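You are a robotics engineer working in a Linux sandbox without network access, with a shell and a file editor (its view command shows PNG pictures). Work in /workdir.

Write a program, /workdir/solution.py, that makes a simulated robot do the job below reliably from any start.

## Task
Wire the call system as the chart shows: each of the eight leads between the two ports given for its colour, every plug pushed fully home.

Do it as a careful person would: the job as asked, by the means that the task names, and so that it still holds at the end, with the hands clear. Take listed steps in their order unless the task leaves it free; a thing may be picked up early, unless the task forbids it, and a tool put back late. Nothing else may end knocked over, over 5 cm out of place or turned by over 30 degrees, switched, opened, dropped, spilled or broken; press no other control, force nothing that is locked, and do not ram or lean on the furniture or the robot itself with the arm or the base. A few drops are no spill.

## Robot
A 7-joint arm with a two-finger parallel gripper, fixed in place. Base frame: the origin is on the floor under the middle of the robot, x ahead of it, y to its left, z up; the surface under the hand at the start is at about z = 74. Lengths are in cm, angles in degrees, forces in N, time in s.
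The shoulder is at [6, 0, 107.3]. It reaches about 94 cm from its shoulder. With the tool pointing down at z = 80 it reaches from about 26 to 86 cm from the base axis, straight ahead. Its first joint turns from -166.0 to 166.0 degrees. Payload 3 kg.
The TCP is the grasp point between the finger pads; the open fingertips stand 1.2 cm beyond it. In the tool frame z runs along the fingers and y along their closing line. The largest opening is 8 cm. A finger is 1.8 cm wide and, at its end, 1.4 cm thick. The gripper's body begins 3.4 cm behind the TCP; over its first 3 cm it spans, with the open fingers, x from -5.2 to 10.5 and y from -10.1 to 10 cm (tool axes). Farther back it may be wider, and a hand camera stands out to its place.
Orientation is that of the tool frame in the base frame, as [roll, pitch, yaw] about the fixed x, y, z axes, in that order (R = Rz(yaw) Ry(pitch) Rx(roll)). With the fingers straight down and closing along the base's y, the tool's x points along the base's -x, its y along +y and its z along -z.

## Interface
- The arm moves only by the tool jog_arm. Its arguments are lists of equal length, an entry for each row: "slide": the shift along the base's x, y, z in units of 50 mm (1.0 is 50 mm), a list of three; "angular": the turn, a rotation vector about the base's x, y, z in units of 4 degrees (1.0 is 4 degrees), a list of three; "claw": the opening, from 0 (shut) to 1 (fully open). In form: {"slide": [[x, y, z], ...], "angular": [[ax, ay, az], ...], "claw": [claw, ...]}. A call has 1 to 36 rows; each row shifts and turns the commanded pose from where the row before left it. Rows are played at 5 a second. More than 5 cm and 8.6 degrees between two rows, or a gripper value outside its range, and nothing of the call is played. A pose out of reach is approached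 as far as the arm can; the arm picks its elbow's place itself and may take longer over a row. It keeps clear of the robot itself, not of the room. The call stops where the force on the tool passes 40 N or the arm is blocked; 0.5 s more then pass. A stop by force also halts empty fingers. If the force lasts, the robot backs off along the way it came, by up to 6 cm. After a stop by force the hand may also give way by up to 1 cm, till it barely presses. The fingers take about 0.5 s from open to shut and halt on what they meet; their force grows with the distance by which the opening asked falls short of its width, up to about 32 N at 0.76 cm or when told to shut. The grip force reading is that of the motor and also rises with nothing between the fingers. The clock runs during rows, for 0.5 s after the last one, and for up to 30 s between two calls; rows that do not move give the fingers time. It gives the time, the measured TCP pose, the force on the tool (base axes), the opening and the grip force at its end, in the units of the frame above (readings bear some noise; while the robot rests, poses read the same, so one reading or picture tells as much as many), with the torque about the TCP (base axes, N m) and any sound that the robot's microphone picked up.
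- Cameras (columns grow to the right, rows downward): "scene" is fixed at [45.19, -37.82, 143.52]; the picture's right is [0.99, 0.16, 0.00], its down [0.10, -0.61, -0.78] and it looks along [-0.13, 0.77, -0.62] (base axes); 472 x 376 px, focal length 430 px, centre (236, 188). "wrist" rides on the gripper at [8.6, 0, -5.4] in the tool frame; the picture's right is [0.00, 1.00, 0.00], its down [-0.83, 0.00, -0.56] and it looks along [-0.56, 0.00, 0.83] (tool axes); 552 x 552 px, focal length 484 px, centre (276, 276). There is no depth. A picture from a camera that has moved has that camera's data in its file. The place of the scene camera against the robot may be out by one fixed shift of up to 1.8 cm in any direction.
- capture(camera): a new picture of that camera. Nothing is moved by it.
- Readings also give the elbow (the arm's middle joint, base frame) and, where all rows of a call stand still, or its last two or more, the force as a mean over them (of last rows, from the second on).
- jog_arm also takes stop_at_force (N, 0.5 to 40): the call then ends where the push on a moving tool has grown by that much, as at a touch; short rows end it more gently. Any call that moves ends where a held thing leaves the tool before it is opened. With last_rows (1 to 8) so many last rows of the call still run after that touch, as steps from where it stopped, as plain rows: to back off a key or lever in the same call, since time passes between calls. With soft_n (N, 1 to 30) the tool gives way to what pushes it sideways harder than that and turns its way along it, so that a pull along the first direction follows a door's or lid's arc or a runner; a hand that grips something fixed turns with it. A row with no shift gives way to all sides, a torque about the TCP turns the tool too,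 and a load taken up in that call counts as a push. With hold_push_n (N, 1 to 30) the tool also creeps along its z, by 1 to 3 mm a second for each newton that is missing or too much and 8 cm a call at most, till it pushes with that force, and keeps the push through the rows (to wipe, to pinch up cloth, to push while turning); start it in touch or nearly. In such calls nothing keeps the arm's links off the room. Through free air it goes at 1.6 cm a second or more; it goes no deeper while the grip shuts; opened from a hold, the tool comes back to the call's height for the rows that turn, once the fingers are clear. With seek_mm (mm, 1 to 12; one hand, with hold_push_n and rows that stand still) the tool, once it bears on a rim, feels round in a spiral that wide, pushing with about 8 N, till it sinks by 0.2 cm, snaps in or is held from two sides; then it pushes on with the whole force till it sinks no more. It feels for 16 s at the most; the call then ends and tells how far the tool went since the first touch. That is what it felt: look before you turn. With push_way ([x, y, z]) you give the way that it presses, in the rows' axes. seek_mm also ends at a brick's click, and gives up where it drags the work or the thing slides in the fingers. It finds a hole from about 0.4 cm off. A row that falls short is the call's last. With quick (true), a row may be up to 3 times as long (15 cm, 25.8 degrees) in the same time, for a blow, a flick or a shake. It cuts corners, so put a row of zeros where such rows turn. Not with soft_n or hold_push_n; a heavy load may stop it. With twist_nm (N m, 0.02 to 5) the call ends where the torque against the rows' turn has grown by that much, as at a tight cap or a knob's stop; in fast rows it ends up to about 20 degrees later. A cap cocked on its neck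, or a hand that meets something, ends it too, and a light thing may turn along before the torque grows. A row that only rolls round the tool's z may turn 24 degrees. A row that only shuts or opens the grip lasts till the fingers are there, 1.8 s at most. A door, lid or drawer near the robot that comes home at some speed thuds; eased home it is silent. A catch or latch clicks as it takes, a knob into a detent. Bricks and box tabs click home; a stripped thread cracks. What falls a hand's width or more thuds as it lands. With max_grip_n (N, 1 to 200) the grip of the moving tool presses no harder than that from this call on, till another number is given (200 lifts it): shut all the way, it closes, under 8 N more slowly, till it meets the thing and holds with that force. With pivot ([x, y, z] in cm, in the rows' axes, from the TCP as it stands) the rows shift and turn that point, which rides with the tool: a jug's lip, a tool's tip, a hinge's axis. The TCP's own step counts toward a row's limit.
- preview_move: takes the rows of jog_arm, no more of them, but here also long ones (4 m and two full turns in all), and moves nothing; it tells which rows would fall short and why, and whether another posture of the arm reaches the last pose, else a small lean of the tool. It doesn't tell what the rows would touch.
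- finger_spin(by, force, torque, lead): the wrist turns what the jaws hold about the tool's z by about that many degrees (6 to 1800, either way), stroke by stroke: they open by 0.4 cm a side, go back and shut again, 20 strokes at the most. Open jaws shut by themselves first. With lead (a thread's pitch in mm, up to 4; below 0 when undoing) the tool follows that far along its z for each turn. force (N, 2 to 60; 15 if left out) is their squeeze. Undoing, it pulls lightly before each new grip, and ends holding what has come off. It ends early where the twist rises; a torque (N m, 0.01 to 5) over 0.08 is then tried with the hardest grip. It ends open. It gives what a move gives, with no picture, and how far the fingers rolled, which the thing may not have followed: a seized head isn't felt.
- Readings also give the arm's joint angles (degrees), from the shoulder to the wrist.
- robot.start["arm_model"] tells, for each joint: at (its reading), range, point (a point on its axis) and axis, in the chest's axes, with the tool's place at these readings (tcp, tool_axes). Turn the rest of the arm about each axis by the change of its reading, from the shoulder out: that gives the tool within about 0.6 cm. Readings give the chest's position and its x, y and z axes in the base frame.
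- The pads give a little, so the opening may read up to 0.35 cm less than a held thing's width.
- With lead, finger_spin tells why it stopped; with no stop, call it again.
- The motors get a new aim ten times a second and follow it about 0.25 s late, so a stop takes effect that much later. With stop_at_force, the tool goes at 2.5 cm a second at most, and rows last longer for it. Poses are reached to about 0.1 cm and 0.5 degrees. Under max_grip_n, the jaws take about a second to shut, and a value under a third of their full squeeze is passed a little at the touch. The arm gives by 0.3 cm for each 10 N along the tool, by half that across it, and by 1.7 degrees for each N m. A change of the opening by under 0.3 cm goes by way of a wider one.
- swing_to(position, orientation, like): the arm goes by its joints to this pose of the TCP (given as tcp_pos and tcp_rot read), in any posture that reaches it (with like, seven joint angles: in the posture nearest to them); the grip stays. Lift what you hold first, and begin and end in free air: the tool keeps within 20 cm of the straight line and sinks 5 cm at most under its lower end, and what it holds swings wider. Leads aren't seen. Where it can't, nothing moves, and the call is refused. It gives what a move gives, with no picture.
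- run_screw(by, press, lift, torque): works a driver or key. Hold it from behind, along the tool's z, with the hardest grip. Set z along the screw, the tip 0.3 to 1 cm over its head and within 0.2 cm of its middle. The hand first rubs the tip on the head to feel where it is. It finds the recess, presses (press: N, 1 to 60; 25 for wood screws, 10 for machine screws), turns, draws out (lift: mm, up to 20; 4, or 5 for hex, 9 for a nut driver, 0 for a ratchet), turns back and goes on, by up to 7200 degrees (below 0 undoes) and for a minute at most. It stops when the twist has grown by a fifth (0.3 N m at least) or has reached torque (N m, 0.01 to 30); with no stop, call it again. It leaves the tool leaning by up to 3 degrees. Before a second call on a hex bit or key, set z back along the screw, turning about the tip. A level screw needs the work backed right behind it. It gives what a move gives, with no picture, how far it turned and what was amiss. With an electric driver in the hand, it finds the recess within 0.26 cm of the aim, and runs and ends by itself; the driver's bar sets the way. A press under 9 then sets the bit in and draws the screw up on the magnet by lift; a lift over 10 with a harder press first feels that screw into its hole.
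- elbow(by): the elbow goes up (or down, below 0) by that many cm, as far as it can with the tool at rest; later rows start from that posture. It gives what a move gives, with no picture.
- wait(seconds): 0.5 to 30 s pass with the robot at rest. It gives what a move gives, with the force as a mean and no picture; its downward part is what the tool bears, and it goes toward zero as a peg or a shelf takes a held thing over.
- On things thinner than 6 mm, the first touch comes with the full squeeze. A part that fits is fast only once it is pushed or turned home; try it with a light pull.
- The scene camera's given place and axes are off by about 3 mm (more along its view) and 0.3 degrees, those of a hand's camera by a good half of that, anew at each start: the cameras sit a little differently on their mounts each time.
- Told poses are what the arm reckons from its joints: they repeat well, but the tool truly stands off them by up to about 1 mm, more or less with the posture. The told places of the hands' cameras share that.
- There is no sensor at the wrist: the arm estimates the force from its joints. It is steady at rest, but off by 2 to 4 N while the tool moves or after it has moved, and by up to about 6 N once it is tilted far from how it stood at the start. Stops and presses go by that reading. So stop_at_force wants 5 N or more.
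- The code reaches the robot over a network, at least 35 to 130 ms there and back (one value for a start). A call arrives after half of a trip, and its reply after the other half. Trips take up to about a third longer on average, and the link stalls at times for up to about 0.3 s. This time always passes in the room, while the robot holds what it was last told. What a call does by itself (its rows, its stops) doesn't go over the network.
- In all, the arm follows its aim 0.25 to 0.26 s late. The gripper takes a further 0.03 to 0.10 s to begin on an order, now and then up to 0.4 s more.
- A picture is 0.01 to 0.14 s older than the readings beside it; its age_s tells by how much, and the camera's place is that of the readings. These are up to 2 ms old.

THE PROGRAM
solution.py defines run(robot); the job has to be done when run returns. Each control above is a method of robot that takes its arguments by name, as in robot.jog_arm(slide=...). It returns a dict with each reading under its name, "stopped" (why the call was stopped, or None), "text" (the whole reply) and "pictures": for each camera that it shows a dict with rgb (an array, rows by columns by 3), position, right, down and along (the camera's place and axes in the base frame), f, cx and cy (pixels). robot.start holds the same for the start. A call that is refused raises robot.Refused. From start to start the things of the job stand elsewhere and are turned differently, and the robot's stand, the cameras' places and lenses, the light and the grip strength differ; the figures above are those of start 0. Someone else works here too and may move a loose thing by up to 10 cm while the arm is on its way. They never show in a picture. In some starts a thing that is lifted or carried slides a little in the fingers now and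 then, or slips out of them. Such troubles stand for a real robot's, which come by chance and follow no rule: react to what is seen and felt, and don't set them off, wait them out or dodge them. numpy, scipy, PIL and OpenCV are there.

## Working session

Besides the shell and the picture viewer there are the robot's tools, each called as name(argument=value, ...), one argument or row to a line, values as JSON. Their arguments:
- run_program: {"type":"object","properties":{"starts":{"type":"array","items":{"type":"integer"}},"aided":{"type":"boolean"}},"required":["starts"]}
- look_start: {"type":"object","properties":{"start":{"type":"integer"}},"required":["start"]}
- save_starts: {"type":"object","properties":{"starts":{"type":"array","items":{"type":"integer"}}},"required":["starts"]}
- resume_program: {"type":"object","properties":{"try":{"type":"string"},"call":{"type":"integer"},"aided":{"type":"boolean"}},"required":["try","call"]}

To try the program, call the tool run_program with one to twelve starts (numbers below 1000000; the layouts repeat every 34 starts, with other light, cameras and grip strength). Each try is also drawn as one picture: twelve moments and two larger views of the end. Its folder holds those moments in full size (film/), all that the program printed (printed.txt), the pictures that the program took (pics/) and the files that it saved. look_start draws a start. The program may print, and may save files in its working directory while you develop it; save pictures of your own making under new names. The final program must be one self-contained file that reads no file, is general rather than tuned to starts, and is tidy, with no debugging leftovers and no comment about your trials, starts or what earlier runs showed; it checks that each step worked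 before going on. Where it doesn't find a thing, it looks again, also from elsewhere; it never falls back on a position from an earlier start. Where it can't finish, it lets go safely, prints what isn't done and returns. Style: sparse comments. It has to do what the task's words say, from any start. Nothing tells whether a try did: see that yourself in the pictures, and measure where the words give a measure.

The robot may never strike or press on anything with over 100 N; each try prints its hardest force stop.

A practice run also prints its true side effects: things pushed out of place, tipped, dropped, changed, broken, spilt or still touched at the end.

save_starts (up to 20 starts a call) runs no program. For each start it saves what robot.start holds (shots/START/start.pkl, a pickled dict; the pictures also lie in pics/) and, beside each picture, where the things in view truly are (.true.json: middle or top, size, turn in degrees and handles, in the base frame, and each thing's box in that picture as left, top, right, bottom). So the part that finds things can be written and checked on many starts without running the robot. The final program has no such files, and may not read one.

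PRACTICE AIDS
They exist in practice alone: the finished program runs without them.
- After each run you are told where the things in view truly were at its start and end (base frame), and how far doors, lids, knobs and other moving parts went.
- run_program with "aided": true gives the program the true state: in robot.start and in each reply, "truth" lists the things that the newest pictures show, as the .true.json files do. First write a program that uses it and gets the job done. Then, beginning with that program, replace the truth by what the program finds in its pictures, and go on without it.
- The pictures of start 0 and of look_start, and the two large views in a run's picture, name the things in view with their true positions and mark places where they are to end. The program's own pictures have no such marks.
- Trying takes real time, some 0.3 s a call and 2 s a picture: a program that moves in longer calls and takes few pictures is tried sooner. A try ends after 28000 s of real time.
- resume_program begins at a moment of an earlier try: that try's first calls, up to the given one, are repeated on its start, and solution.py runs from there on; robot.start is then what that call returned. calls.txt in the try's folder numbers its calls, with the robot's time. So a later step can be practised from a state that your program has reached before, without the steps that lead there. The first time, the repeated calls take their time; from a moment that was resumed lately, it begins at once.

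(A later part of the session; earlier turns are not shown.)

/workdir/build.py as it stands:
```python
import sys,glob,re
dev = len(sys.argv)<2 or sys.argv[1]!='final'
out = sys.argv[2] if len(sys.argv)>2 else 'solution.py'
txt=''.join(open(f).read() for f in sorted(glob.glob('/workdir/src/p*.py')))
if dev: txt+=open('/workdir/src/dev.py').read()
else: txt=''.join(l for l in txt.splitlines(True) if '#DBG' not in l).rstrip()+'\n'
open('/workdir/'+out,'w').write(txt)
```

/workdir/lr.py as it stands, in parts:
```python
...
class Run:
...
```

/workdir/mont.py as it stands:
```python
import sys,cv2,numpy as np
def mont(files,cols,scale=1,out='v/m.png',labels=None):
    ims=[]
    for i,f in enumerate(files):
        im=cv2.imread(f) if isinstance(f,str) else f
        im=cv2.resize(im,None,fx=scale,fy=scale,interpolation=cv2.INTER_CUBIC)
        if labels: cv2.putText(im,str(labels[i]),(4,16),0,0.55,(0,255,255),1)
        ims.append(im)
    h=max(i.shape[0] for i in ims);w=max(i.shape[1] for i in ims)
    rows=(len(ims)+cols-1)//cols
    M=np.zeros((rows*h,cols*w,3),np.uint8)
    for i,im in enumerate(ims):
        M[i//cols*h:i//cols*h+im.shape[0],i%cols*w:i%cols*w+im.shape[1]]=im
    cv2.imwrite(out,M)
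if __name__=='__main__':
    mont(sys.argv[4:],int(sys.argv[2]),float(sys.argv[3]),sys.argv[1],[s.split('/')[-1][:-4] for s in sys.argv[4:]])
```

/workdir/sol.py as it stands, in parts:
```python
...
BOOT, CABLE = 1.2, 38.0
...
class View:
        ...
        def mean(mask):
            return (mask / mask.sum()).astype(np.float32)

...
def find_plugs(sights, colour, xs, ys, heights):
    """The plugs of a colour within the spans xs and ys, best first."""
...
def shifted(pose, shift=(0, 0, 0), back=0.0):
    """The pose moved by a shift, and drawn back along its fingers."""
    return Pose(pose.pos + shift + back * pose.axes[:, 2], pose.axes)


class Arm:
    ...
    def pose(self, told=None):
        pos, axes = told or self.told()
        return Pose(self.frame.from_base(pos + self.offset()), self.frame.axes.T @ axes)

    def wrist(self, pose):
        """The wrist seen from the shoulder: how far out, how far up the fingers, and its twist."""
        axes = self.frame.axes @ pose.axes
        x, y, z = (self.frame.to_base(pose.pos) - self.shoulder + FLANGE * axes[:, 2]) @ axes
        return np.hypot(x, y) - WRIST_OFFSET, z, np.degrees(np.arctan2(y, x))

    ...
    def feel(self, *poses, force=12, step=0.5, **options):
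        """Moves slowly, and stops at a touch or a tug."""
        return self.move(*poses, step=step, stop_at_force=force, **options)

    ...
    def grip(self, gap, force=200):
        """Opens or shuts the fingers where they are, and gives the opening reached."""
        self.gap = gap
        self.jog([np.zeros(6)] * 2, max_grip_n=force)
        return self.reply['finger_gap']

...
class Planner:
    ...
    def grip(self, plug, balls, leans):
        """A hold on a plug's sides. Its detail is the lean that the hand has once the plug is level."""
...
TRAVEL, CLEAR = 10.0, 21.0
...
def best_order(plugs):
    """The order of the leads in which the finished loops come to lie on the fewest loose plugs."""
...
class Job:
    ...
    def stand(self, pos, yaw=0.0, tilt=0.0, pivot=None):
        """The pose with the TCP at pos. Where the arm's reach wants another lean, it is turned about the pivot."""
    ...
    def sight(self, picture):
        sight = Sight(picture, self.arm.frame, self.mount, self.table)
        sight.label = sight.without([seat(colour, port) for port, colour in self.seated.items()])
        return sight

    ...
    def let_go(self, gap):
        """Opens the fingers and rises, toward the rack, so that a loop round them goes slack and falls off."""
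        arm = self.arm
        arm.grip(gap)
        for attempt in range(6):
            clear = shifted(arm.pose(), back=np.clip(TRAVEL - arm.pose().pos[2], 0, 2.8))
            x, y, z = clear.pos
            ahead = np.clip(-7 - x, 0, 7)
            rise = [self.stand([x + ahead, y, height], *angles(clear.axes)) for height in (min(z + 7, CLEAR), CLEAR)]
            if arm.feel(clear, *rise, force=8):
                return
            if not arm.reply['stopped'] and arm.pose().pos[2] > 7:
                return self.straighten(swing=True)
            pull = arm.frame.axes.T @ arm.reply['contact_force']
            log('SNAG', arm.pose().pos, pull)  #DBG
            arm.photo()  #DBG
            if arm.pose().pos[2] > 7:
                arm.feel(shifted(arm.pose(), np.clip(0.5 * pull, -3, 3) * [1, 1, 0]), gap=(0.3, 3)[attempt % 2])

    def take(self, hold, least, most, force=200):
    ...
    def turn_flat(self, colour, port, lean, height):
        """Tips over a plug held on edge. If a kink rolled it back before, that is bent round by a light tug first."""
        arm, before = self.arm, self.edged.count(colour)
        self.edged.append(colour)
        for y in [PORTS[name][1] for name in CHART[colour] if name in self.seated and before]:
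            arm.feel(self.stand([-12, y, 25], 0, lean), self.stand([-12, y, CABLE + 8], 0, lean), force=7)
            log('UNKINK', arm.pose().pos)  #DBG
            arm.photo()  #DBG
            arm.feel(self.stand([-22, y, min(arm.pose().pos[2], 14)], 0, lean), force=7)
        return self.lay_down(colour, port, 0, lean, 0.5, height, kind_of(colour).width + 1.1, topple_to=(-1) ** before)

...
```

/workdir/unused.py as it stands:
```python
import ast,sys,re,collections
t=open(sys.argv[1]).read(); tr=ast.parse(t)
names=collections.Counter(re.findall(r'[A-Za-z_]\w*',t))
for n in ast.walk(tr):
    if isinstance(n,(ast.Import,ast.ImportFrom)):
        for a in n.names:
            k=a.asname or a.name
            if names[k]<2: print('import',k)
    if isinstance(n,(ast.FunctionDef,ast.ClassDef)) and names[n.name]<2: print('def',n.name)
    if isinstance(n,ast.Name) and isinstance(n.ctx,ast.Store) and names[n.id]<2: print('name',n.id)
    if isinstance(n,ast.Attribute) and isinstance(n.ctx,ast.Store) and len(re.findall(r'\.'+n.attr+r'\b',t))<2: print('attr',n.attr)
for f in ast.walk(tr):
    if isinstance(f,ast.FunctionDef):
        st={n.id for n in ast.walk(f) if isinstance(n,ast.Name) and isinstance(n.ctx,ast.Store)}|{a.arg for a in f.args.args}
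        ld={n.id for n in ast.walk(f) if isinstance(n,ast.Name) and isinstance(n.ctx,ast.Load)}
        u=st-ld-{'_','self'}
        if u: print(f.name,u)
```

```bash
cd /workdir && python3 - <<'E'
p='src/p4_job.py'; s=open(p).read()
def rep(a,b):
    global s
    assert s.count(a)==1,a
    s=s.replace(a,b)
rep("self.stand([-12, y, CABLE + 8], 0, lean), force=7)","self.stand([-12, y, CABLE + 8], 0, lean), force=5)")
rep('''            if arm.pose().pos[2] > 7:
                arm.feel(shifted(arm.pose(), np.clip(0.5 * pull, -3, 3) * [1, 1, 0]), gap=(0.3, 3)[attempt % 2])
''','''            if (height := arm.pose().pos[2]) > 7:
                slack = np.r_[np.clip(0.5 * pull[:2], -3, 3), min(TRAVEL + 2 - height, 0)]
                arm.feel(shifted(arm.pose(), slack))
                arm.grip((0.3, 4)[attempt % 2])
''')
open(p,'w').write(s)
E
python3 build.py dev sol.py; cat > t38.py <<'E'
import glob,numpy as np
from multiprocessing import Pool
from lr import Run
import sol
sol.log=lambda *a:None
def f(k):
    d=[d for d in sorted(glob.glob('runs/0[345]*_start*')) if int(d.split('start')[1])%34==k and int(d[5:8]) in (33,38,40,42,47,49,51) and glob.glob(d+'/events.pkl')][-1]
    r=Run(d); S=[r.sight(i) for i in range(4)]
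    P={c:sol.find_plugs(S,c,(sol.TABLE_FRONT,-0.5),(-54,55),[0.6]) for c in sol.COLOURS}
    return k,''.join({'white':'W','pink':'K','purple':'P','green':'G'}.get(c,'') for c in sol.best_order(P)),[round(float(np.mean([p.pos[0] for p in P[c]])),1) for c in ('white','pink')]
if __name__=='__main__':
    with Pool(2) as p:
        for o in p.map(f,[2,5,7,8,9,14,17,18,21,23,32,33,6,0]): print(o)
E
time OMP_NUM_THREADS=1 timeout 240 python3 t38.py; diff src_v12/p4_job.py src/p4_job.py | grep -c '^>'
```

```text
(2, 'KPGW', [-18.5, -7.9])
(5, 'PGWK', [-6.9, -10.2])
(7, 'KPGW', [-17.3, -8.0])
(8, 'KPGW', [-18.2, -4.6])
(9, 'KPGW', [-17.3, -10.9])
(14, 'KGPW', [-19.8, -6.9])
(17, 'PGWK', [-16.8, -18.3])
(18, 'GWKP', [-9.7, -15.4])
(21, 'KGPW', [-16.2, -5.9])
(23, 'KGPW', [-14.9, -5.5])
(32, 'KPGW', [-15.7, -7.7])
(33, 'KGPW', [-17.5, -4.9])
(6, 'KPGW', [-16.5, -7.1])
(0, 'KPGW', [-11.3, -8.4])
42
real	1m0.242s
user	1m42.272s
sys	0m0.783s
```

```bash
cd /workdir && rm -rf src_v13 && cp -r src src_v13 && python3 build.py final && cp solution.py final_v2.py && python3 unused.py solution.py; awk 'length>120' solution.py; grep -n 'DBG\|log(\|event(\|open(\|pickle' solution.py; python3 -c "import solution"; wc -l solution.py
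```

```text
def run
118:        image = np.log(blur(view.rgb.astype(np.float32), 1.0) + 4)
158:    grey = np.log(view.rgb.astype(np.float32).mean(2) + 8)
279:        r, g, b = np.moveaxis(np.log(blur(balanced * (1 - vivid[..., None]), 1.6) + 2), -1, 0)
1426 solution.py
```

run_program(
  starts=[447,520,521,522,523,525,526,527,528,529,530,531],
)

```text
start 447: the program ran to its end; ended at 1094 s after 516 calls; force stops 0; side effects: none; picture: runs/061_start447/film.png
truly, at the start (base frame, cm): white lead middle [6.9, 57.4, 74.3]; white plug middle [12.5, 68.0, 74.6], turned -38.0 degrees; white plug middle [16.0, 65.3, 74.6], turned -38.0 degrees; pink lead middle [10.3, 51.5, 74.6]; pink plug middle [21.2, 56.7, 74.6], turned 117.0 degrees; pink plug middle [22.0, 52.8, 74.6], turned 93.0 degrees; purple lead middle [21.2, 45.4, 74.3]; purple plug middle [32.3, 49.3, 74.6], turned -79.0 degrees; purple plug middle [33.3, 45.0, 74.6], turned -81.0 degrees; green lead middle [31.0, 25.7, 74.3]; green plug middle [34.1, 37.7, 74.6], turned -25.0 degrees; green plug middle [37.8, 35.8, 74.6], turned -26.0 degrees; red lead middle [34.7, 23.4, 74.4]; red plug middle [41.4, 33.3, 74.6], turned -40.0 degrees; red plug middle [44.4, 30.7, 74.6], turned -45.0 degrees; blue lead middle [47.5, 19.7, 74.3]
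truly, at the end (base frame, cm): white lead middle [30.8, 41.6, 75.9]; white plug middle [43.4, 45.2, 77.5], turned -45.0 degrees; pink lead middle [17.5, 55.6, 76.1]; purple lead middle [23.4, 52.2, 76.5]; purple plug middle [40.3, 48.3, 77.5], turned -45.0 degrees; green lead middle [32.7, 43.5, 76.0]; green plug middle [46.6, 42.4, 77.5], turned 135.0 degrees; red lead middle [54.6, 20.1, 76.0]; red plug middle [52.5, 36.1, 77.5], turned -45.0 degrees; red plug middle [69.8, 18.9, 77.5], turned -45.0 degrees; blue lead middle [46.0, 26.4, 75.7]; blue plug middle [49.6, 39.3, 77.5], turned -45.0 degrees; blue plug middle [58.7, 30.2, 77.5], turned -45.0 degrees; orange lead middle [60.2, 12.2, 75.6]; orange plug middle [64.5, 24.2, 77.5], turned -45.0 degrees; orange plug middle [72.7, 15.9, 77.5], turned -45.0 degrees
All eight leads are plugged in.

start 520: the program ran to its end; ended at 1008 s after 475 calls; force stops 0; side effects: none; picture: runs/061_start520/film.png
truly, at the start (base frame, cm): white lead middle [-6.4, 51.9, 74.2]; white plug middle [2.2, 60.2, 74.6], turned -56.0 degrees; white plug middle [4.7, 56.6, 74.6], turned -56.0 degrees; pink lead middle [3.2, 51.6, 74.3]; pink plug middle [12.3, 60.1, 74.6], turned -62.0 degrees; pink plug middle [14.4, 56.2, 74.6], turned -62.0 degrees; purple lead middle [15.9, 38.3, 74.3]; purple plug middle [19.1, 49.9, 74.6], turned -26.0 degrees; purple plug middle [23.1, 47.9, 74.6], turned -27.0 degrees; green lead middle [25.2, 39.9, 74.3]; green plug middle [32.6, 49.9, 74.6], turned -48.0 degrees; green plug middle [35.4, 46.5, 74.6], turned -48.0 degrees; red lead middle [24.9, 31.1, 74.3]; red plug middle [33.9, 39.0, 74.6], turned -60.0 degrees; red plug middle [36.2, 35.2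, 74.6], turned -60.0 degrees; blue lead middle [39.1, 21.3, 74.4]
truly, at the end (base frame, cm): white lead middle [23.7, 48.9, 75.9]; white plug middle [27.3, 61.3, 77.5], turned -45.0 degrees; white plug middle [36.3, 52.3, 77.5], turned -45.0 degrees; pink lead middle [9.1, 63.5, 75.7]; pink plug middle [12.3, 76.6, 77.5], turned -45.0 degrees; pink plug middle [21.5, 67.5, 77.5], turned -45.0 degrees; purple lead middle [17.5, 57.3, 75.9]; purple plug middle [15.3, 73.3, 77.5], turned -45.0 degrees; purple plug middle [33.3, 55.3, 77.5], turned -45.0 degrees; green lead middle [24.4, 49.4, 75.8]; green plug middle [24.5, 64.5, 77.5], turned -45.0 degrees; green plug middle [39.5, 49.4, 77.5], turned -45.0 degrees; red lead middle [47.1, 27.3, 76.1]; red plug middle [45.5, 43.2, 77.5], turned -44.0 degrees; red plug middle [62.7, 25.9, 77.5], turned -45.0 degrees; blue lead middle [39.3, 33.3, 75.7]
All eight leads are plugged in.

start 521: the program ran to its end; ended at 1142 s after 506 calls; force stops 0; side effects: none; picture: runs/061_start521/film.png
truly, at the start (base frame, cm): white lead middle [60.5, -1.0, 74.3]; white plug middle [71.6, -5.6, 74.6], turned -123.0 degrees; white plug middle [69.2, -9.3, 74.6], turned -123.0 degrees; pink lead middle [47.9, 0.0, 74.2]; pink plug middle [58.5, -6.2, 74.6], turned -131.0 degrees; pink plug middle [55.6, -9.6, 74.6], turned -131.0 degrees; purple lead middle [49.8, -13.5, 74.3]; purple plug middle [60.2, -19.5, 74.6], turned -130.0 degrees; purple plug middle [57.4, -22.8, 74.6], turned -130.0 degrees; green lead middle [40.9, -22.8, 74.3]; green plug middle [52.0, -27.4, 74.6], turned -118.0 degrees; green plug middle [49.9, -31.3, 74.6], turned -118.0 degrees; red lead middle [31.1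, -26.9, 74.3]; red plug middle [43.1, -28.3, 74.6], turned -107.0 degrees; red plug middle [41.7, -32.5, 74.6], turned -107.0 degrees; blue lead middle [22.4, -30.8, 74.3]
truly, at the end (base frame, cm): white lead middle [52.4, -20.4, 75.6]; white plug middle [64.8, -23.6, 77.3], turned -136.0 degrees; white plug middle [55.8, -32.8, 77.5], turned -135.0 degrees; pink lead middle [67.1, -5.5, 75.6]; pink plug middle [80.2, -8.8, 77.5], turned -135.0 degrees; pink plug middle [71.0, -17.9, 77.5], turned -135.0 degrees; purple lead middle [60.6, -14.3, 75.8]; purple plug middle [76.8, -11.8, 77.5], turned -135.0 degrees; purple plug middle [58.9, -29.7, 77.5], turned -135.0 degrees; green lead middle [53.5, -20.4, 75.5]; green plug middle [68.0, -20.9, 77.5], turned -135.0 degrees; green plug middle [53.0, -36.0, 77.5], turned -135.0 degrees; red lead middle [31.1, -43.3, 76.2]; red plug middle [46.7, -41.9, 77.5], turned -135.0 degrees; red plug middle [29.5, -59.2, 77.5], turned -135.0 degrees; blue lead middle [37.2, -35.3, 75.8]
All eight leads are plugged in.

start 522: the program ran to its end; ended at 1218 s after 630 calls; force stops 0; side effects: none; picture: runs/061_start522/film.png
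truly, at the start (base frame, cm): white lead middle [-1.2, 59.2, 74.3]; white plug middle [8.5, 66.2, 74.6], turned -65.0 degrees; white plug middle [10.4, 62.2, 74.6], turned -65.0 degrees; pink lead middle [17.6, 48.8, 74.3]; pink plug middle [21.8, 60.3, 74.6], turned -31.0 degrees; pink plug middle [25.6, 58.1, 74.6], turned -31.0 degrees; purple lead middle [19.0, 39.0, 74.3]; purple plug middle [22.9, 50.3, 74.6], turned -29.0 degrees; purple plug middle [26.7, 48.2, 74.6], turned -29.0 degrees; green lead middle [25.0, 33.6, 74.4]; green plug middle [30.5, 44.5, 74.6], turned -35.0 degrees; green plug middle [34.0, 41.8, 74.6], turned -44.0 degrees; red lead middle [28.7, 30.5, 74.3]; red plug middle [39.5, 35.5, 74.6], turned -74.0 degrees; red plug middle [40.8, 31.3, 74.6], turned -76.0 degrees; blue lead middle [43.6, 19.5, 74.3]
truly, at the end (base frame, cm): white lead middle [27.1, 45.5, 75.8]; white plug middle [30.8, 57.8, 77.6], turned -45.0 degrees; white plug middle [39.8, 48.7, 77.6], turned -45.0 degrees; pink lead middle [15.0, 58.6, 76.2]; pink plug middle [15.8, 73.0, 77.5], turned -44.0 degrees; pink plug middle [25.0, 63.9, 77.5], turned -45.0 degrees; purple lead middle [20.9, 53.9, 75.9]; purple plug middle [18.8, 69.8, 77.5], turned -45.0 degrees; purple plug middle [36.8, 51.8, 77.5], turned -46.0 degrees; green lead middle [28.0, 45.8, 75.7]; green plug middle [28.0, 60.9, 77.5], turned -45.0 degrees; green plug middle [43.1, 45.9, 77.5], turned -45.0 degrees; red lead middle [49.4, 26.6, 76.3]; red plug middle [48.9, 39.7, 77.5], turned -48.0 degrees; red plug middle [66.2, 22.4, 77.5], turned -46.0 degrees; blue lead middle [42.7, 30.4, 75.6]
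All eight leads are plugged in.

start 523: the program ran to its end; ended at 938 s after 459 calls; force stops 0; side effects: none; picture: runs/061_start523/film.png
truly, at the start (base frame, cm): white lead middle [-1.9, 61.1, 74.3]; white plug middle [6.7, 69.4, 74.6], turned -56.0 degrees; white plug middle [9.1, 65.7, 74.6], turned -56.0 degrees; pink lead middle [4.4, 43.5, 74.3]; pink plug middle [10.7, 54.0, 74.6], turned -42.0 degrees; pink plug middle [14.0, 51.0, 74.6], turned -41.0 degrees; purple lead middle [14.3, 53.0, 74.3]; purple plug middle [19.3, 63.9, 74.6], turned -35.0 degrees; purple plug middle [22.9, 61.3, 74.6], turned -35.0 degrees; green lead middle [24.1, 42.9, 74.3]; green plug middle [31.2, 52.9, 74.6], turned -46.0 degrees; green plug middle [34.3, 49.7, 74.6], turned -46.0 degrees; red lead middle [31.3, 27.0, 74.3]; red plug middle [32.7, 38.9, 74.6], turned -18.0 degrees; red plug middle [36.9, 37.6, 74.6], turned -18.0 degrees; blue lead middle [40.6, 20.3, 74.3]
truly, at the end (base frame, cm): white lead middle [23.8, 48.7, 75.9]; white plug middle [27.2, 61.3, 77.6], turned -45.0 degrees; white plug middle [36.3, 52.3, 77.5], turned -45.0 degrees; pink lead middle [8.5, 63.9, 75.8]; pink plug middle [12.3, 76.7, 77.5], turned -45.0 degrees; pink plug middle [21.5, 67.4, 77.5], turned -45.0 degrees; purple lead middle [17.4, 57.5, 75.7]; purple plug middle [15.3, 73.3, 77.5], turned -44.0 degrees; purple plug middle [33.3, 55.3, 77.5], turned -45.0 degrees; green lead middle [24.5, 49.3, 75.8]; green plug middle [24.5, 64.5, 77.5], turned -44.0 degrees; green plug middle [39.5, 49.4, 77.5], turned -45.0 degrees; red lead middle [47.2, 27.3, 76.2]; red plug middle [45.5, 43.2, 77.5], turned -45.0 degrees; red plug middle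 [62.7, 25.9, 77.5], turned -46.0 degrees; blue lead middle [39.0, 33.5, 75.7]
All eight leads are plugged in.

start 525: the program ran to its end; ended at 1364 s after 643 calls; force stops 1, the hardest at 40 N; side effects: none; picture: runs/061_start525/film.png
truly, at the start (base frame, cm): white lead middle [8.1, 63.6, 74.3]; white plug middle [14.1, 74.0, 74.6], turned -40.0 degrees; white plug middle [17.4, 71.2, 74.6], turned -40.0 degrees; pink lead middle [17.5, 58.7, 74.3]; pink plug middle [24.3, 68.9, 74.6], turned -44.0 degrees; pink plug middle [27.5, 65.8, 74.6], turned -44.0 degrees; purple lead middle [25.4, 52.7, 74.3]; purple plug middle [31.0, 63.3, 74.6], turned -39.0 degrees; purple plug middle [34.5, 60.5, 74.6], turned -39.0 degrees; green lead middle [32.1, 47.1, 74.3]; green plug middle [41.4, 55.2, 74.6], turned -59.0 degrees; green plug middle [43.6, 51.4, 74.6], turned -59.0 degrees; red lead middle [43.1, 31.6, 74.3]; red plug middle [46.6, 43.2, 74.6], turned -27.0 degrees; red plug middle [50.5, 41.1, 74.6], turned -27.0 degrees; blue lead middle [49.6, 20.7, 74.5]
truly, at the end (base frame, cm): white lead middle [34.3, 52.3, 76.0]; white plug middle [37.8, 64.9, 77.6], turned -45.0 degrees; pink lead middle [21.5, 66.2, 75.7]; pink plug middle [22.9, 80.2, 77.5], turned -45.0 degrees; pink plug middle [32.1, 71.0, 77.5], turned -45.0 degrees; purple lead middle [27.2, 62.1, 75.9]; purple plug middle [25.9, 76.8, 77.4], turned -45.0 degrees; green lead middle [35.6, 52.5, 75.8]; green plug middle [35.1, 68.0, 77.5], turned -45.0 degrees; red lead middle [57.6, 31.0, 76.2]; red plug middle [73.3, 29.5, 77.5], turned -45.0 degrees; blue lead middle [49.6, 37.1, 75.5]; blue plug middle [53.1, 49.9, 77.5], turned -44.0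 degrees; blue plug middle [62.2, 40.8, 77.5], turned -45.0 degrees; orange lead middle [64.0, 22.6, 75.8]; orange plug middle [68.0, 34.8, 77.5], turned -45.0 degrees
All eight leads are plugged in.

start 526: the program ran to its end; ended at 1046 s after 511 calls; force stops 0; side effects: none; picture: runs/061_start526/film.png
truly, at the start (base frame, cm): white lead middle [29.3, 39.4, 74.2]; white plug middle [41.0, 36.4, 74.6], turned -115.0 degrees; white plug middle [39.1, 32.4, 74.6], turned -115.0 degrees; pink lead middle [39.7, 25.7, 74.3]; pink plug middle [51.5, 29.2, 74.6], turned -84.0 degrees; pink plug middle [52.0, 24.8, 74.6], turned -84.0 degrees; purple lead middle [39.9, 13.1, 74.3]; purple plug middle [51.7, 15.1, 74.6], turned -91.0 degrees; purple plug middle [51.6, 10.7, 74.6], turned -91.0 degrees; green lead middle [37.2, 4.7, 74.3]; green plug middle [49.3, 6.8, 74.6], turned -91.0 degrees; green plug middle [49.3, 2.4, 74.6], turned -91.0 degrees; red lead middle [42.0, -6.3, 74.3]; red plug middle [52.6, -9.4, 74.6], turned -102.0 degrees; red plug middle [51.7, -13.7, 74.6], turned -102.0 degrees; blue lead middle [33.3, -18.4, 74.3]
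truly, at the end (base frame, cm): white lead middle [46.3, 12.7, 75.8]; white plug middle [57.7, 6.3, 77.5], turned -90.0 degrees; pink lead middle [46.3, 33.9, 75.6]; purple lead middle [47.9, 23.3, 75.8]; purple plug middle [57.6, 10.6, 77.5], turned -91.0 degrees; green lead middle [47.1, 12.6, 75.8]; green plug middle [57.9, 2.0, 77.5], turned -90.0 degrees; red lead middle [48.0, -17.9, 76.0]; red plug middle [57.7, -6.6, 77.5], turned -89.0 degrees; red plug middle [57.7, -31.0, 77.5], turned -90.0 degrees; blue lead middle [46.3, -8.5, 75.7]; blue plug middle [57.8, -2.3, 77.5], turned -90.0 degrees; blue plug middle [57.8, -15.1, 77.4], turned -90.0 degrees; orange lead middle [46.2, -28.7, 75.7]; orange plug middle [57.6, -23.4, 77.5], turned -92.0 degrees; orange plug middle [57.6, -35.1, 77.5], turned -92.0 degrees
All eight leads are plugged in.

start 527: the program ran to its end; ended at 1039 s after 521 calls; force stops 1, the hardest at 40 N; side effects: none; picture: runs/061_start527/film.png
truly, at the start (base frame, cm): white lead middle [6.5, 58.0, 74.2]; white plug middle [11.8, 68.8, 74.6], turned -35.0 degrees; white plug middle [15.1, 66.3, 74.6], turned -40.0 degrees; pink lead middle [10.9, 53.0, 74.4]; pink plug middle [21.7, 58.9, 74.6], turned -71.0 degrees; pink plug middle [22.9, 54.8, 74.6], turned -70.0 degrees; purple lead middle [27.8, 48.6, 74.3]; purple plug middle [31.6, 59.7, 74.6], turned -33.0 degrees; purple plug middle [35.6, 57.9, 74.6], turned -34.0 degrees; green lead middle [28.2, 41.6, 74.4]; green plug middle [36.3, 49.7, 74.6], turned -56.0 degrees; green plug middle [40.0, 46.8, 74.6], turned -63.0 degrees; red lead middle [40.5, 36.4, 74.3]; red plug middle [46.2, 47.0, 74.6], turned -39.0 degrees; red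 plug middle [49.7, 44.2, 74.6], turned -39.0 degrees; blue lead middle [46.8, 31.5, 74.3]
truly, at the end (base frame, cm): white lead middle [34.4, 52.2, 75.9]; white plug middle [37.8, 64.9, 77.6], turned -45.0 degrees; white plug middle [46.9, 55.8, 77.5], turned -45.0 degrees; pink lead middle [19.1, 67.5, 75.8]; pink plug middle [22.9, 80.2, 77.5], turned -45.0 degrees; pink plug middle [32.1, 71.0, 77.5], turned -45.0 degrees; purple lead middle [28.0, 61.0, 75.7]; purple plug middle [25.9, 76.8, 77.5], turned -45.0 degrees; purple plug middle [43.8, 58.9, 77.5], turned -46.0 degrees; green lead middle [35.0, 52.9, 75.8]; green plug middle [35.1, 68.0, 77.5], turned -45.0 degrees; green plug middle [50.1, 53.0, 77.5], turned -45.0 degrees; red lead middle [57.6, 31.0, 76.2]; red plug middle [56.1, 46.7, 77.5], turned -44.0 degrees; red plug middle [73.3, 29.5, 77.5], turned -45.0 degrees; blue lead middle [49.7, 36.9, 75.7]
All eight leads are plugged in.

start 528: the program ran to its end; ended at 947 s after 464 calls; force stops 0; side effects: none; picture: runs/061_start528/film.png
truly, at the start (base frame, cm): white lead middle [6.6, 61.0, 74.3]; white plug middle [13.1, 71.1, 74.6], turned -43.0 degrees; white plug middle [16.3, 68.1, 74.6], turned -43.0 degrees; pink lead middle [8.9, 52.1, 74.3]; pink plug middle [19.8, 57.7, 74.6], turned -73.0 degrees; pink plug middle [21.1, 53.4, 74.6], turned -73.0 degrees; purple lead middle [22.0, 44.2, 74.3]; purple plug middle [29.1, 53.8, 74.6], turned -47.0 degrees; purple plug middle [32.1, 50.6, 74.6], turned -47.0 degrees; green lead middle [33.4, 40.1, 74.3]; green plug middle [40.8, 49.9, 74.6], turned -47.0 degrees; green plug middle [43.8, 46.7, 74.6], turned -47.0 degrees; red lead middle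 [35.1, 30.6, 74.3]; red plug middle [42.0, 40.5, 74.6], turned -46.0 degrees; red plug middle [45.1, 37.4, 74.6], turned -46.0 degrees; blue lead middle [47.9, 24.6, 74.3]
truly, at the end (base frame, cm): white lead middle [30.3, 49.3, 75.8]; white plug middle [34.3, 61.4, 77.5], turned -47.0 degrees; white plug middle [43.4, 52.3, 77.5], turned -45.0 degrees; pink lead middle [15.6, 64.0, 75.7]; pink plug middle [19.4, 76.6, 77.5], turned -45.0 degrees; pink plug middle [28.5, 67.5, 77.5], turned -46.0 degrees; purple lead middle [24.6, 57.2, 76.2]; purple plug middle [22.4, 73.3, 77.5], turned -45.0 degrees; purple plug middle [40.3, 55.3, 77.5], turned -45.0 degrees; green lead middle [31.4, 49.3, 75.7]; green plug middle [31.5, 64.5, 77.5], turned -45.0 degrees; green plug middle [46.6, 49.4, 77.5], turned -45.0 degrees; red lead middle [57.0, 26.3, 76.4]; red plug middle [52.5, 43.2, 77.5], turned -45.0 degrees; red plug middle [69.8, 25.9, 77.5], turned -43.0 degrees; blue lead middle [48.6, 34.4, 76.1]
All eight leads are plugged in.

start 529: the program ran to its end; ended at 1124 s after 543 calls; force stops 0; side effects: none; picture: runs/061_start529/film.png
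truly, at the start (base frame, cm): white lead middle [47.2, 45.3, 74.3]; white plug middle [59.1, 47.1, 74.6], turned -92.0 degrees; white plug middle [59.0, 42.7, 74.6], turned -92.0 degrees; pink lead middle [44.8, 38.5, 74.3]; pink plug middle [57.1, 38.5, 74.6], turned -100.0 degrees; pink plug middle [56.3, 34.2, 74.6], turned -101.0 degrees; purple lead middle [47.0, 31.0, 74.3]; purple plug middle [59.0, 29.2, 74.6], turned -112.0 degrees; purple plug middle [57.3, 25.1, 74.6], turned -112.0 degrees; green lead middle [45.3, 10.0, 74.4]; green plug middle [54.2, 18.3, 74.6], turned -56.0 degrees; green plug middle [56.7, 14.6, 74.6], turned -62.0 degrees; red lead middle [44.6, 2.1, 74.4]; red plug middle [55.3, 5.9, 74.6], turned -87.0 degrees; red plug middle [57.2, 2.0, 74.6], turned -79.0 degrees; blue lead middle [41.0, -5.7, 74.3]
truly, at the end (base frame, cm): white lead middle [51.3, 23.0, 75.8]; white plug middle [62.6, 29.1, 77.5], turned -90.0 degrees; white plug middle [62.6, 16.3, 77.5], turned -90.0 degrees; pink lead middle [51.3, 44.1, 75.7]; pink plug middle [62.9, 50.5, 77.5], turned -90.0 degrees; pink plug middle [62.9, 37.5, 77.5], turned -90.0 degrees; purple lead middle [52.9, 33.3, 75.8]; purple plug middle [62.6, 46.0, 77.5], turned -90.0 degrees; purple plug middle [62.6, 20.7, 77.5], turned -91.0 degrees; green lead middle [52.3, 21.7, 75.6]; green plug middle [62.9, 33.3, 77.5], turned -90.0 degrees; green plug middle [62.9, 12.0, 77.5], turned -90.0 degrees; red lead middle [52.6, -8.4, 75.9]; red plug middle [62.7, 3.4, 77.5], turned -90.0 degrees; red plug middle [62.7, -20.9, 77.5], turned -92.0 degrees; blue lead middle [53.0, 5.8, 75.8]
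All eight leads are plugged in.

start 530: the program ran to its end; ended at 1146 s after 592 calls; force stops 0; side effects: none; picture: runs/061_start530/film.png
truly, at the start (base frame, cm): white lead middle [10.7, 62.9, 74.3]; white plug middle [18.0, 72.4, 74.6], turned -48.0 degrees; white plug middle [21.0, 69.1, 74.6], turned -48.0 degrees; pink lead middle [19.7, 53.4, 74.3]; pink plug middle [25.5, 64.2, 74.6], turned -39.0 degrees; pink plug middle [29.0, 61.4, 74.6], turned -39.0 degrees; purple lead middle [18.0, 40.6, 74.3]; purple plug middle [25.2, 50.2, 74.6], turned -47.0 degrees; purple plug middle [28.2, 47.0, 74.6], turned -47.0 degrees; green lead middle [34.9, 37.6, 74.3]; green plug middle [37.2, 49.6, 74.6], turned -22.0 degrees; green plug middle [41.3, 48.1, 74.6], turned -22.0 degrees; red lead middle [40.8, 26.6, 74.5]; red plug middle [40.0, 38.3, 74.6], turned -174.0 degrees; red plug middle [45.8, 36.7, 74.6], turned 146.0 degrees; blue lead middle [40.2, 31.1, 74.5]
truly, at the end (base frame, cm): white lead middle [30.7, 48.9, 75.7]; white plug middle [34.3, 61.3, 77.4], turned -45.0 degrees; white plug middle [43.4, 52.3, 77.5], turned -45.0 degrees; pink lead middle [15.8, 63.7, 75.6]; pink plug middle [19.4, 76.6, 77.5], turned -45.0 degrees; pink plug middle [28.6, 67.5, 77.5], turned -45.0 degrees; purple lead middle [24.6, 57.4, 75.8]; purple plug middle [22.4, 73.3, 77.5], turned -44.0 degrees; purple plug middle [40.3, 55.3, 77.5], turned -46.0 degrees; green lead middle [31.4, 49.4, 75.8]; green plug middle [31.5, 64.4, 77.5], turned -44.0 degrees; green plug middle [46.6, 49.4, 77.5], turned -46.0 degrees; red lead middle [54.3, 29.0, 76.7]; red plug middle [52.5, 43.1, 77.5], turned 137.0 degrees; red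 plug middle [69.8, 25.9, 77.5], turned 135.0 degrees; blue lead middle [49.1, 32.7, 75.5]
All eight leads are plugged in.

start 531: the program ran to its end; ended at 1418 s after 719 calls; force stops 0; side effects: none; picture: runs/061_start531/film.png
truly, at the start (base frame, cm): white lead middle [41.1, 49.0, 74.3]; white plug middle [53.3, 50.9, 74.6], turned -86.0 degrees; white plug middle [52.4, 46.1, 74.6], turned -97.0 degrees; pink lead middle [52.1, 51.4, 74.3]; pink plug middle [64.8, 49.7, 74.6], turned -110.0 degrees; pink plug middle [62.2, 45.8, 74.6], turned -98.0 degrees; purple lead middle [44.1, 30.4, 74.4]; purple plug middle [56.2, 30.4, 74.6], turned -101.0 degrees; purple plug middle [55.3, 26.4, 74.6], turned -102.0 degrees; green lead middle [50.5, 27.0, 74.3]; green plug middle [62.9, 25.1, 74.6], turned -110.0 degrees; green plug middle [61.0, 21.0, 74.6], turned -105.0 degrees; red lead middle [46.4, 13.4, 74.3]; red plug middle [58.4, 12.6, 74.6], turned -104.0 degrees; red plug middle [57.3, 8.4, 74.6], turned -104.0 degrees; blue lead middle [48.7, -3.4, 74.3]
truly, at the end (base frame, cm): white lead middle [61.5, 23.0, 77.1]; white plug middle [67.6, 34.1, 77.5], turned -89.0 degrees; white plug middle [67.6, 21.3, 77.5], turned -90.0 degrees; pink lead middle [58.4, 44.0, 75.9]; pink plug middle [67.9, 55.5, 77.4], turned -90.0 degrees; pink plug middle [67.8, 42.5, 77.5], turned -89.0 degrees; purple lead middle [59.7, 36.7, 76.4]; purple plug middle [67.6, 51.0, 77.5], turned -89.0 degrees; purple plug middle [67.6, 25.6, 77.5], turned -90.0 degrees; green lead middle [57.4, 28.7, 75.4]; green plug middle [67.9, 38.3, 77.5], turned -90.0 degrees; green plug middle [67.9, 17.0, 77.5], turned -90.0 degrees; red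 lead middle [59.1, -0.7, 76.5]; red plug middle [67.6, 8.5, 77.5], turned -91.0 degrees; red plug middle [67.7, -16.0, 77.5], turned -90.0 degrees; blue lead middle [56.3, 5.4, 75.9]
All eight leads are plugged in.
```

```bash
cd /workdir; cmp solution.py final_v2.py && echo same; ls -d runs/061_*; ls runs/061_start531; cat endm.py
```

```text
same
runs/061_start447
runs/061_start520
runs/061_start521
runs/061_start522
runs/061_start523
runs/061_start525
runs/061_start526
runs/061_start527
runs/061_start528
runs/061_start529
runs/061_start530
runs/061_start531
calls.txt
film
film.png
pics
printed.txt
solution.py
import glob,sys,cv2,numpy as np
from mont import mont
ims=[];lab=[]
for d in sorted(glob.glob('runs/'+sys.argv[1]))[int(sys.argv[2]):int(sys.argv[3])]:
    fs=sorted(glob.glob(d+'/pics/*wrist.png'),key=lambda f:int(f.split('/')[-1].split('_')[0]))
    for f in fs[-3:]:
        im=cv2.imread(f); im=(im*(170/np.percentile(im,80))).clip(0,255).astype(np.uint8)
        ims.append(im[60:460]); lab.append(d.split('start')[1])
mont(ims,3,1.0,'v/a.png',lab)
```

View /workdir/start0/pics/000_scene.png

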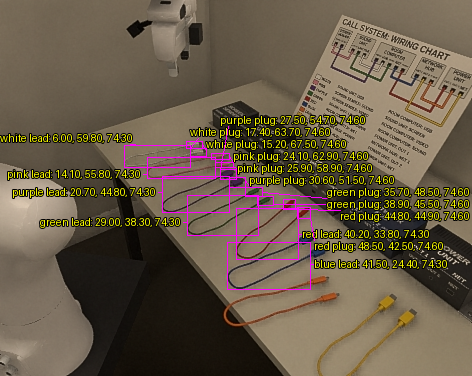

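```bash
cd /workdir; python3 endm.py '061_start*' 0 4; cat runs/061_start525/printed.txt | tail -20; grep -n -i "force" runs/061_start525/calls.txt | head; grep -n -i "stop" runs/061_start527/calls.txt | head -5
```

```text
All eight leads are plugged in.
```

View /workdir/runs/061_start531/film.png

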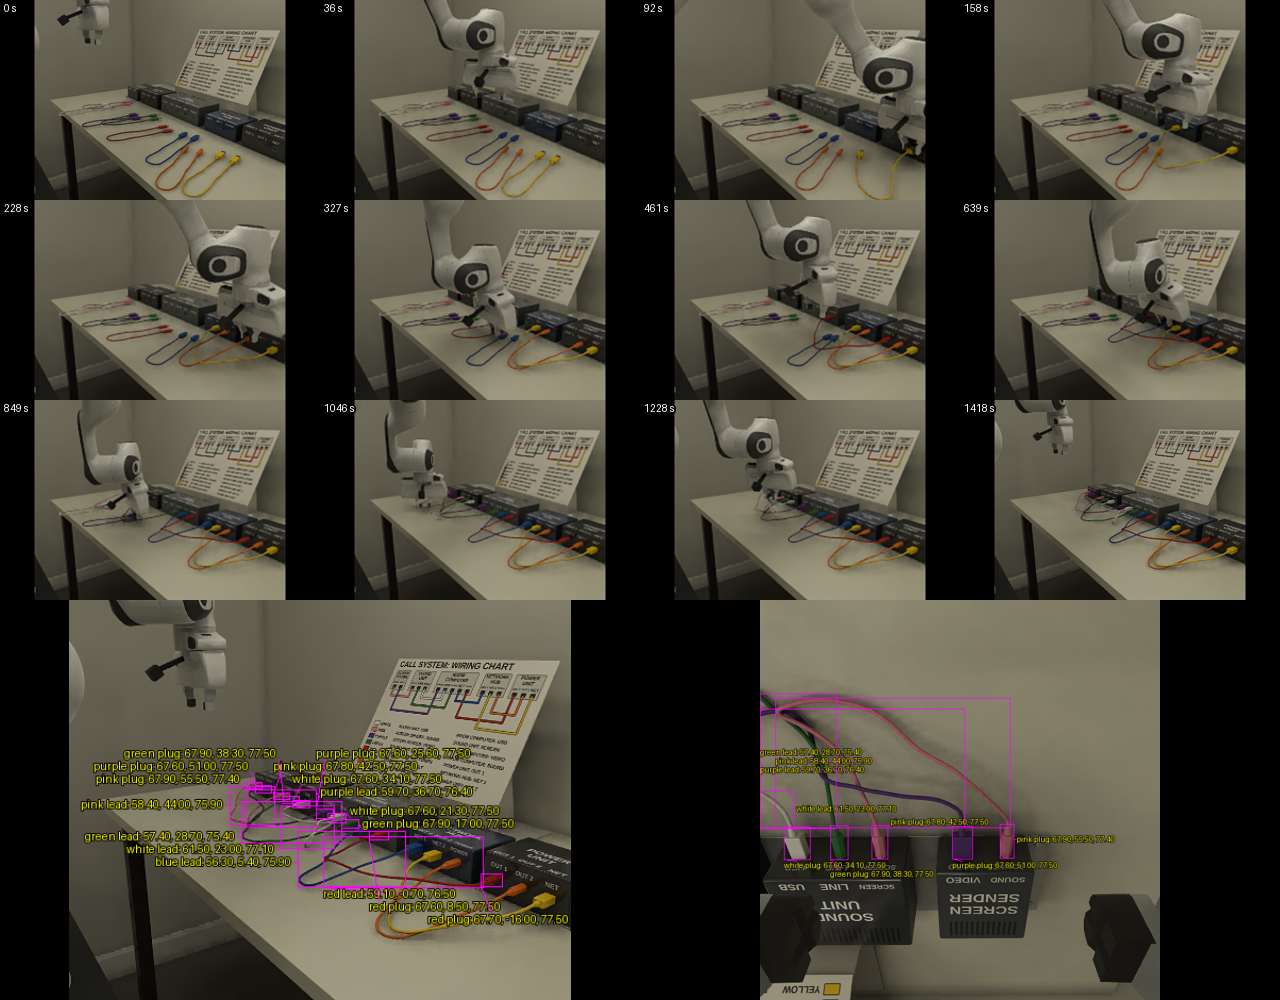

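View /workdir/v/a.png

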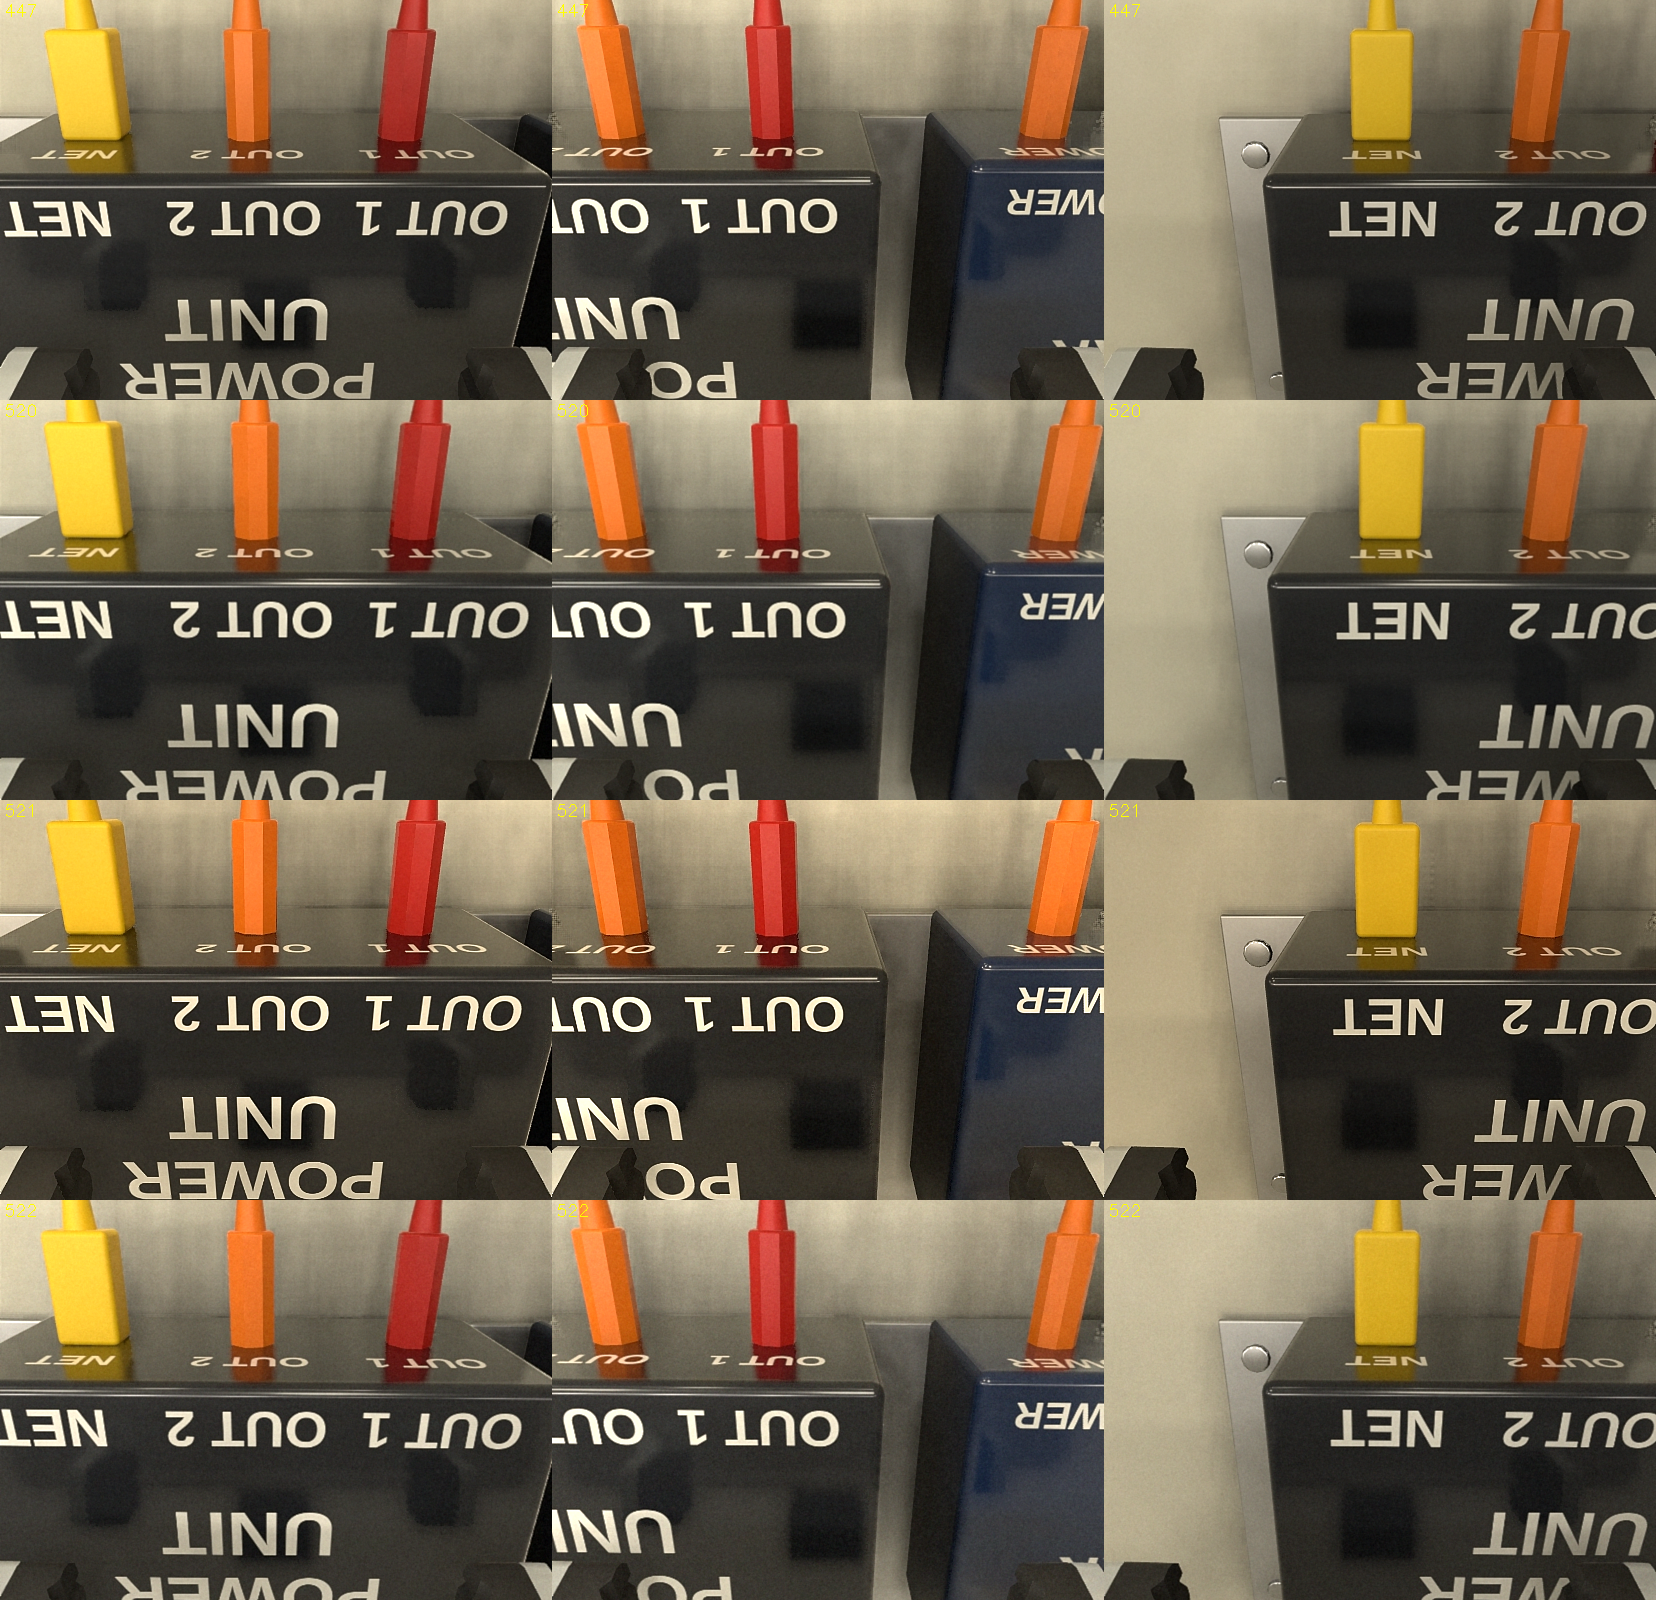

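```bash
cd /workdir; cat > endall.py <<'E'
import glob,sys,cv2,numpy as np
from mont import mont
ims=[];lab=[]
for d in sorted(glob.glob('runs/'+sys.argv[1]))[int(sys.argv[2]):int(sys.argv[3])]:
    fs=sorted(glob.glob(d+'/pics/*wrist.png'),key=lambda f:int(f.split('/')[-1].split('_')[0]))
    for k in map(int,sys.argv[4].split(',')):
        im=cv2.imread(fs[-k]); im=(im*(170/np.percentile(im,80))).clip(0,255).astype(np.uint8)
        ims.append(im[70:330]); lab.append(d.split('start')[1])
mont(ims,len(sys.argv[4].split(',')),0.55,sys.argv[5],lab)
E
python3 endall.py '061_start*' 0 12 14,11,8,5,3 v/a.png; head -5 runs/061_start525/calls.txt; wc -l runs/061_start52[57]/calls.txt
```

```text
1 4.2 s jog_arm
2 7.2 s jog_arm
3 7.3 s capture
4 9.5 s jog_arm
5 9.6 s capture
  643 runs/061_start525/calls.txt
  521 runs/061_start527/calls.txt
 1164 total
```

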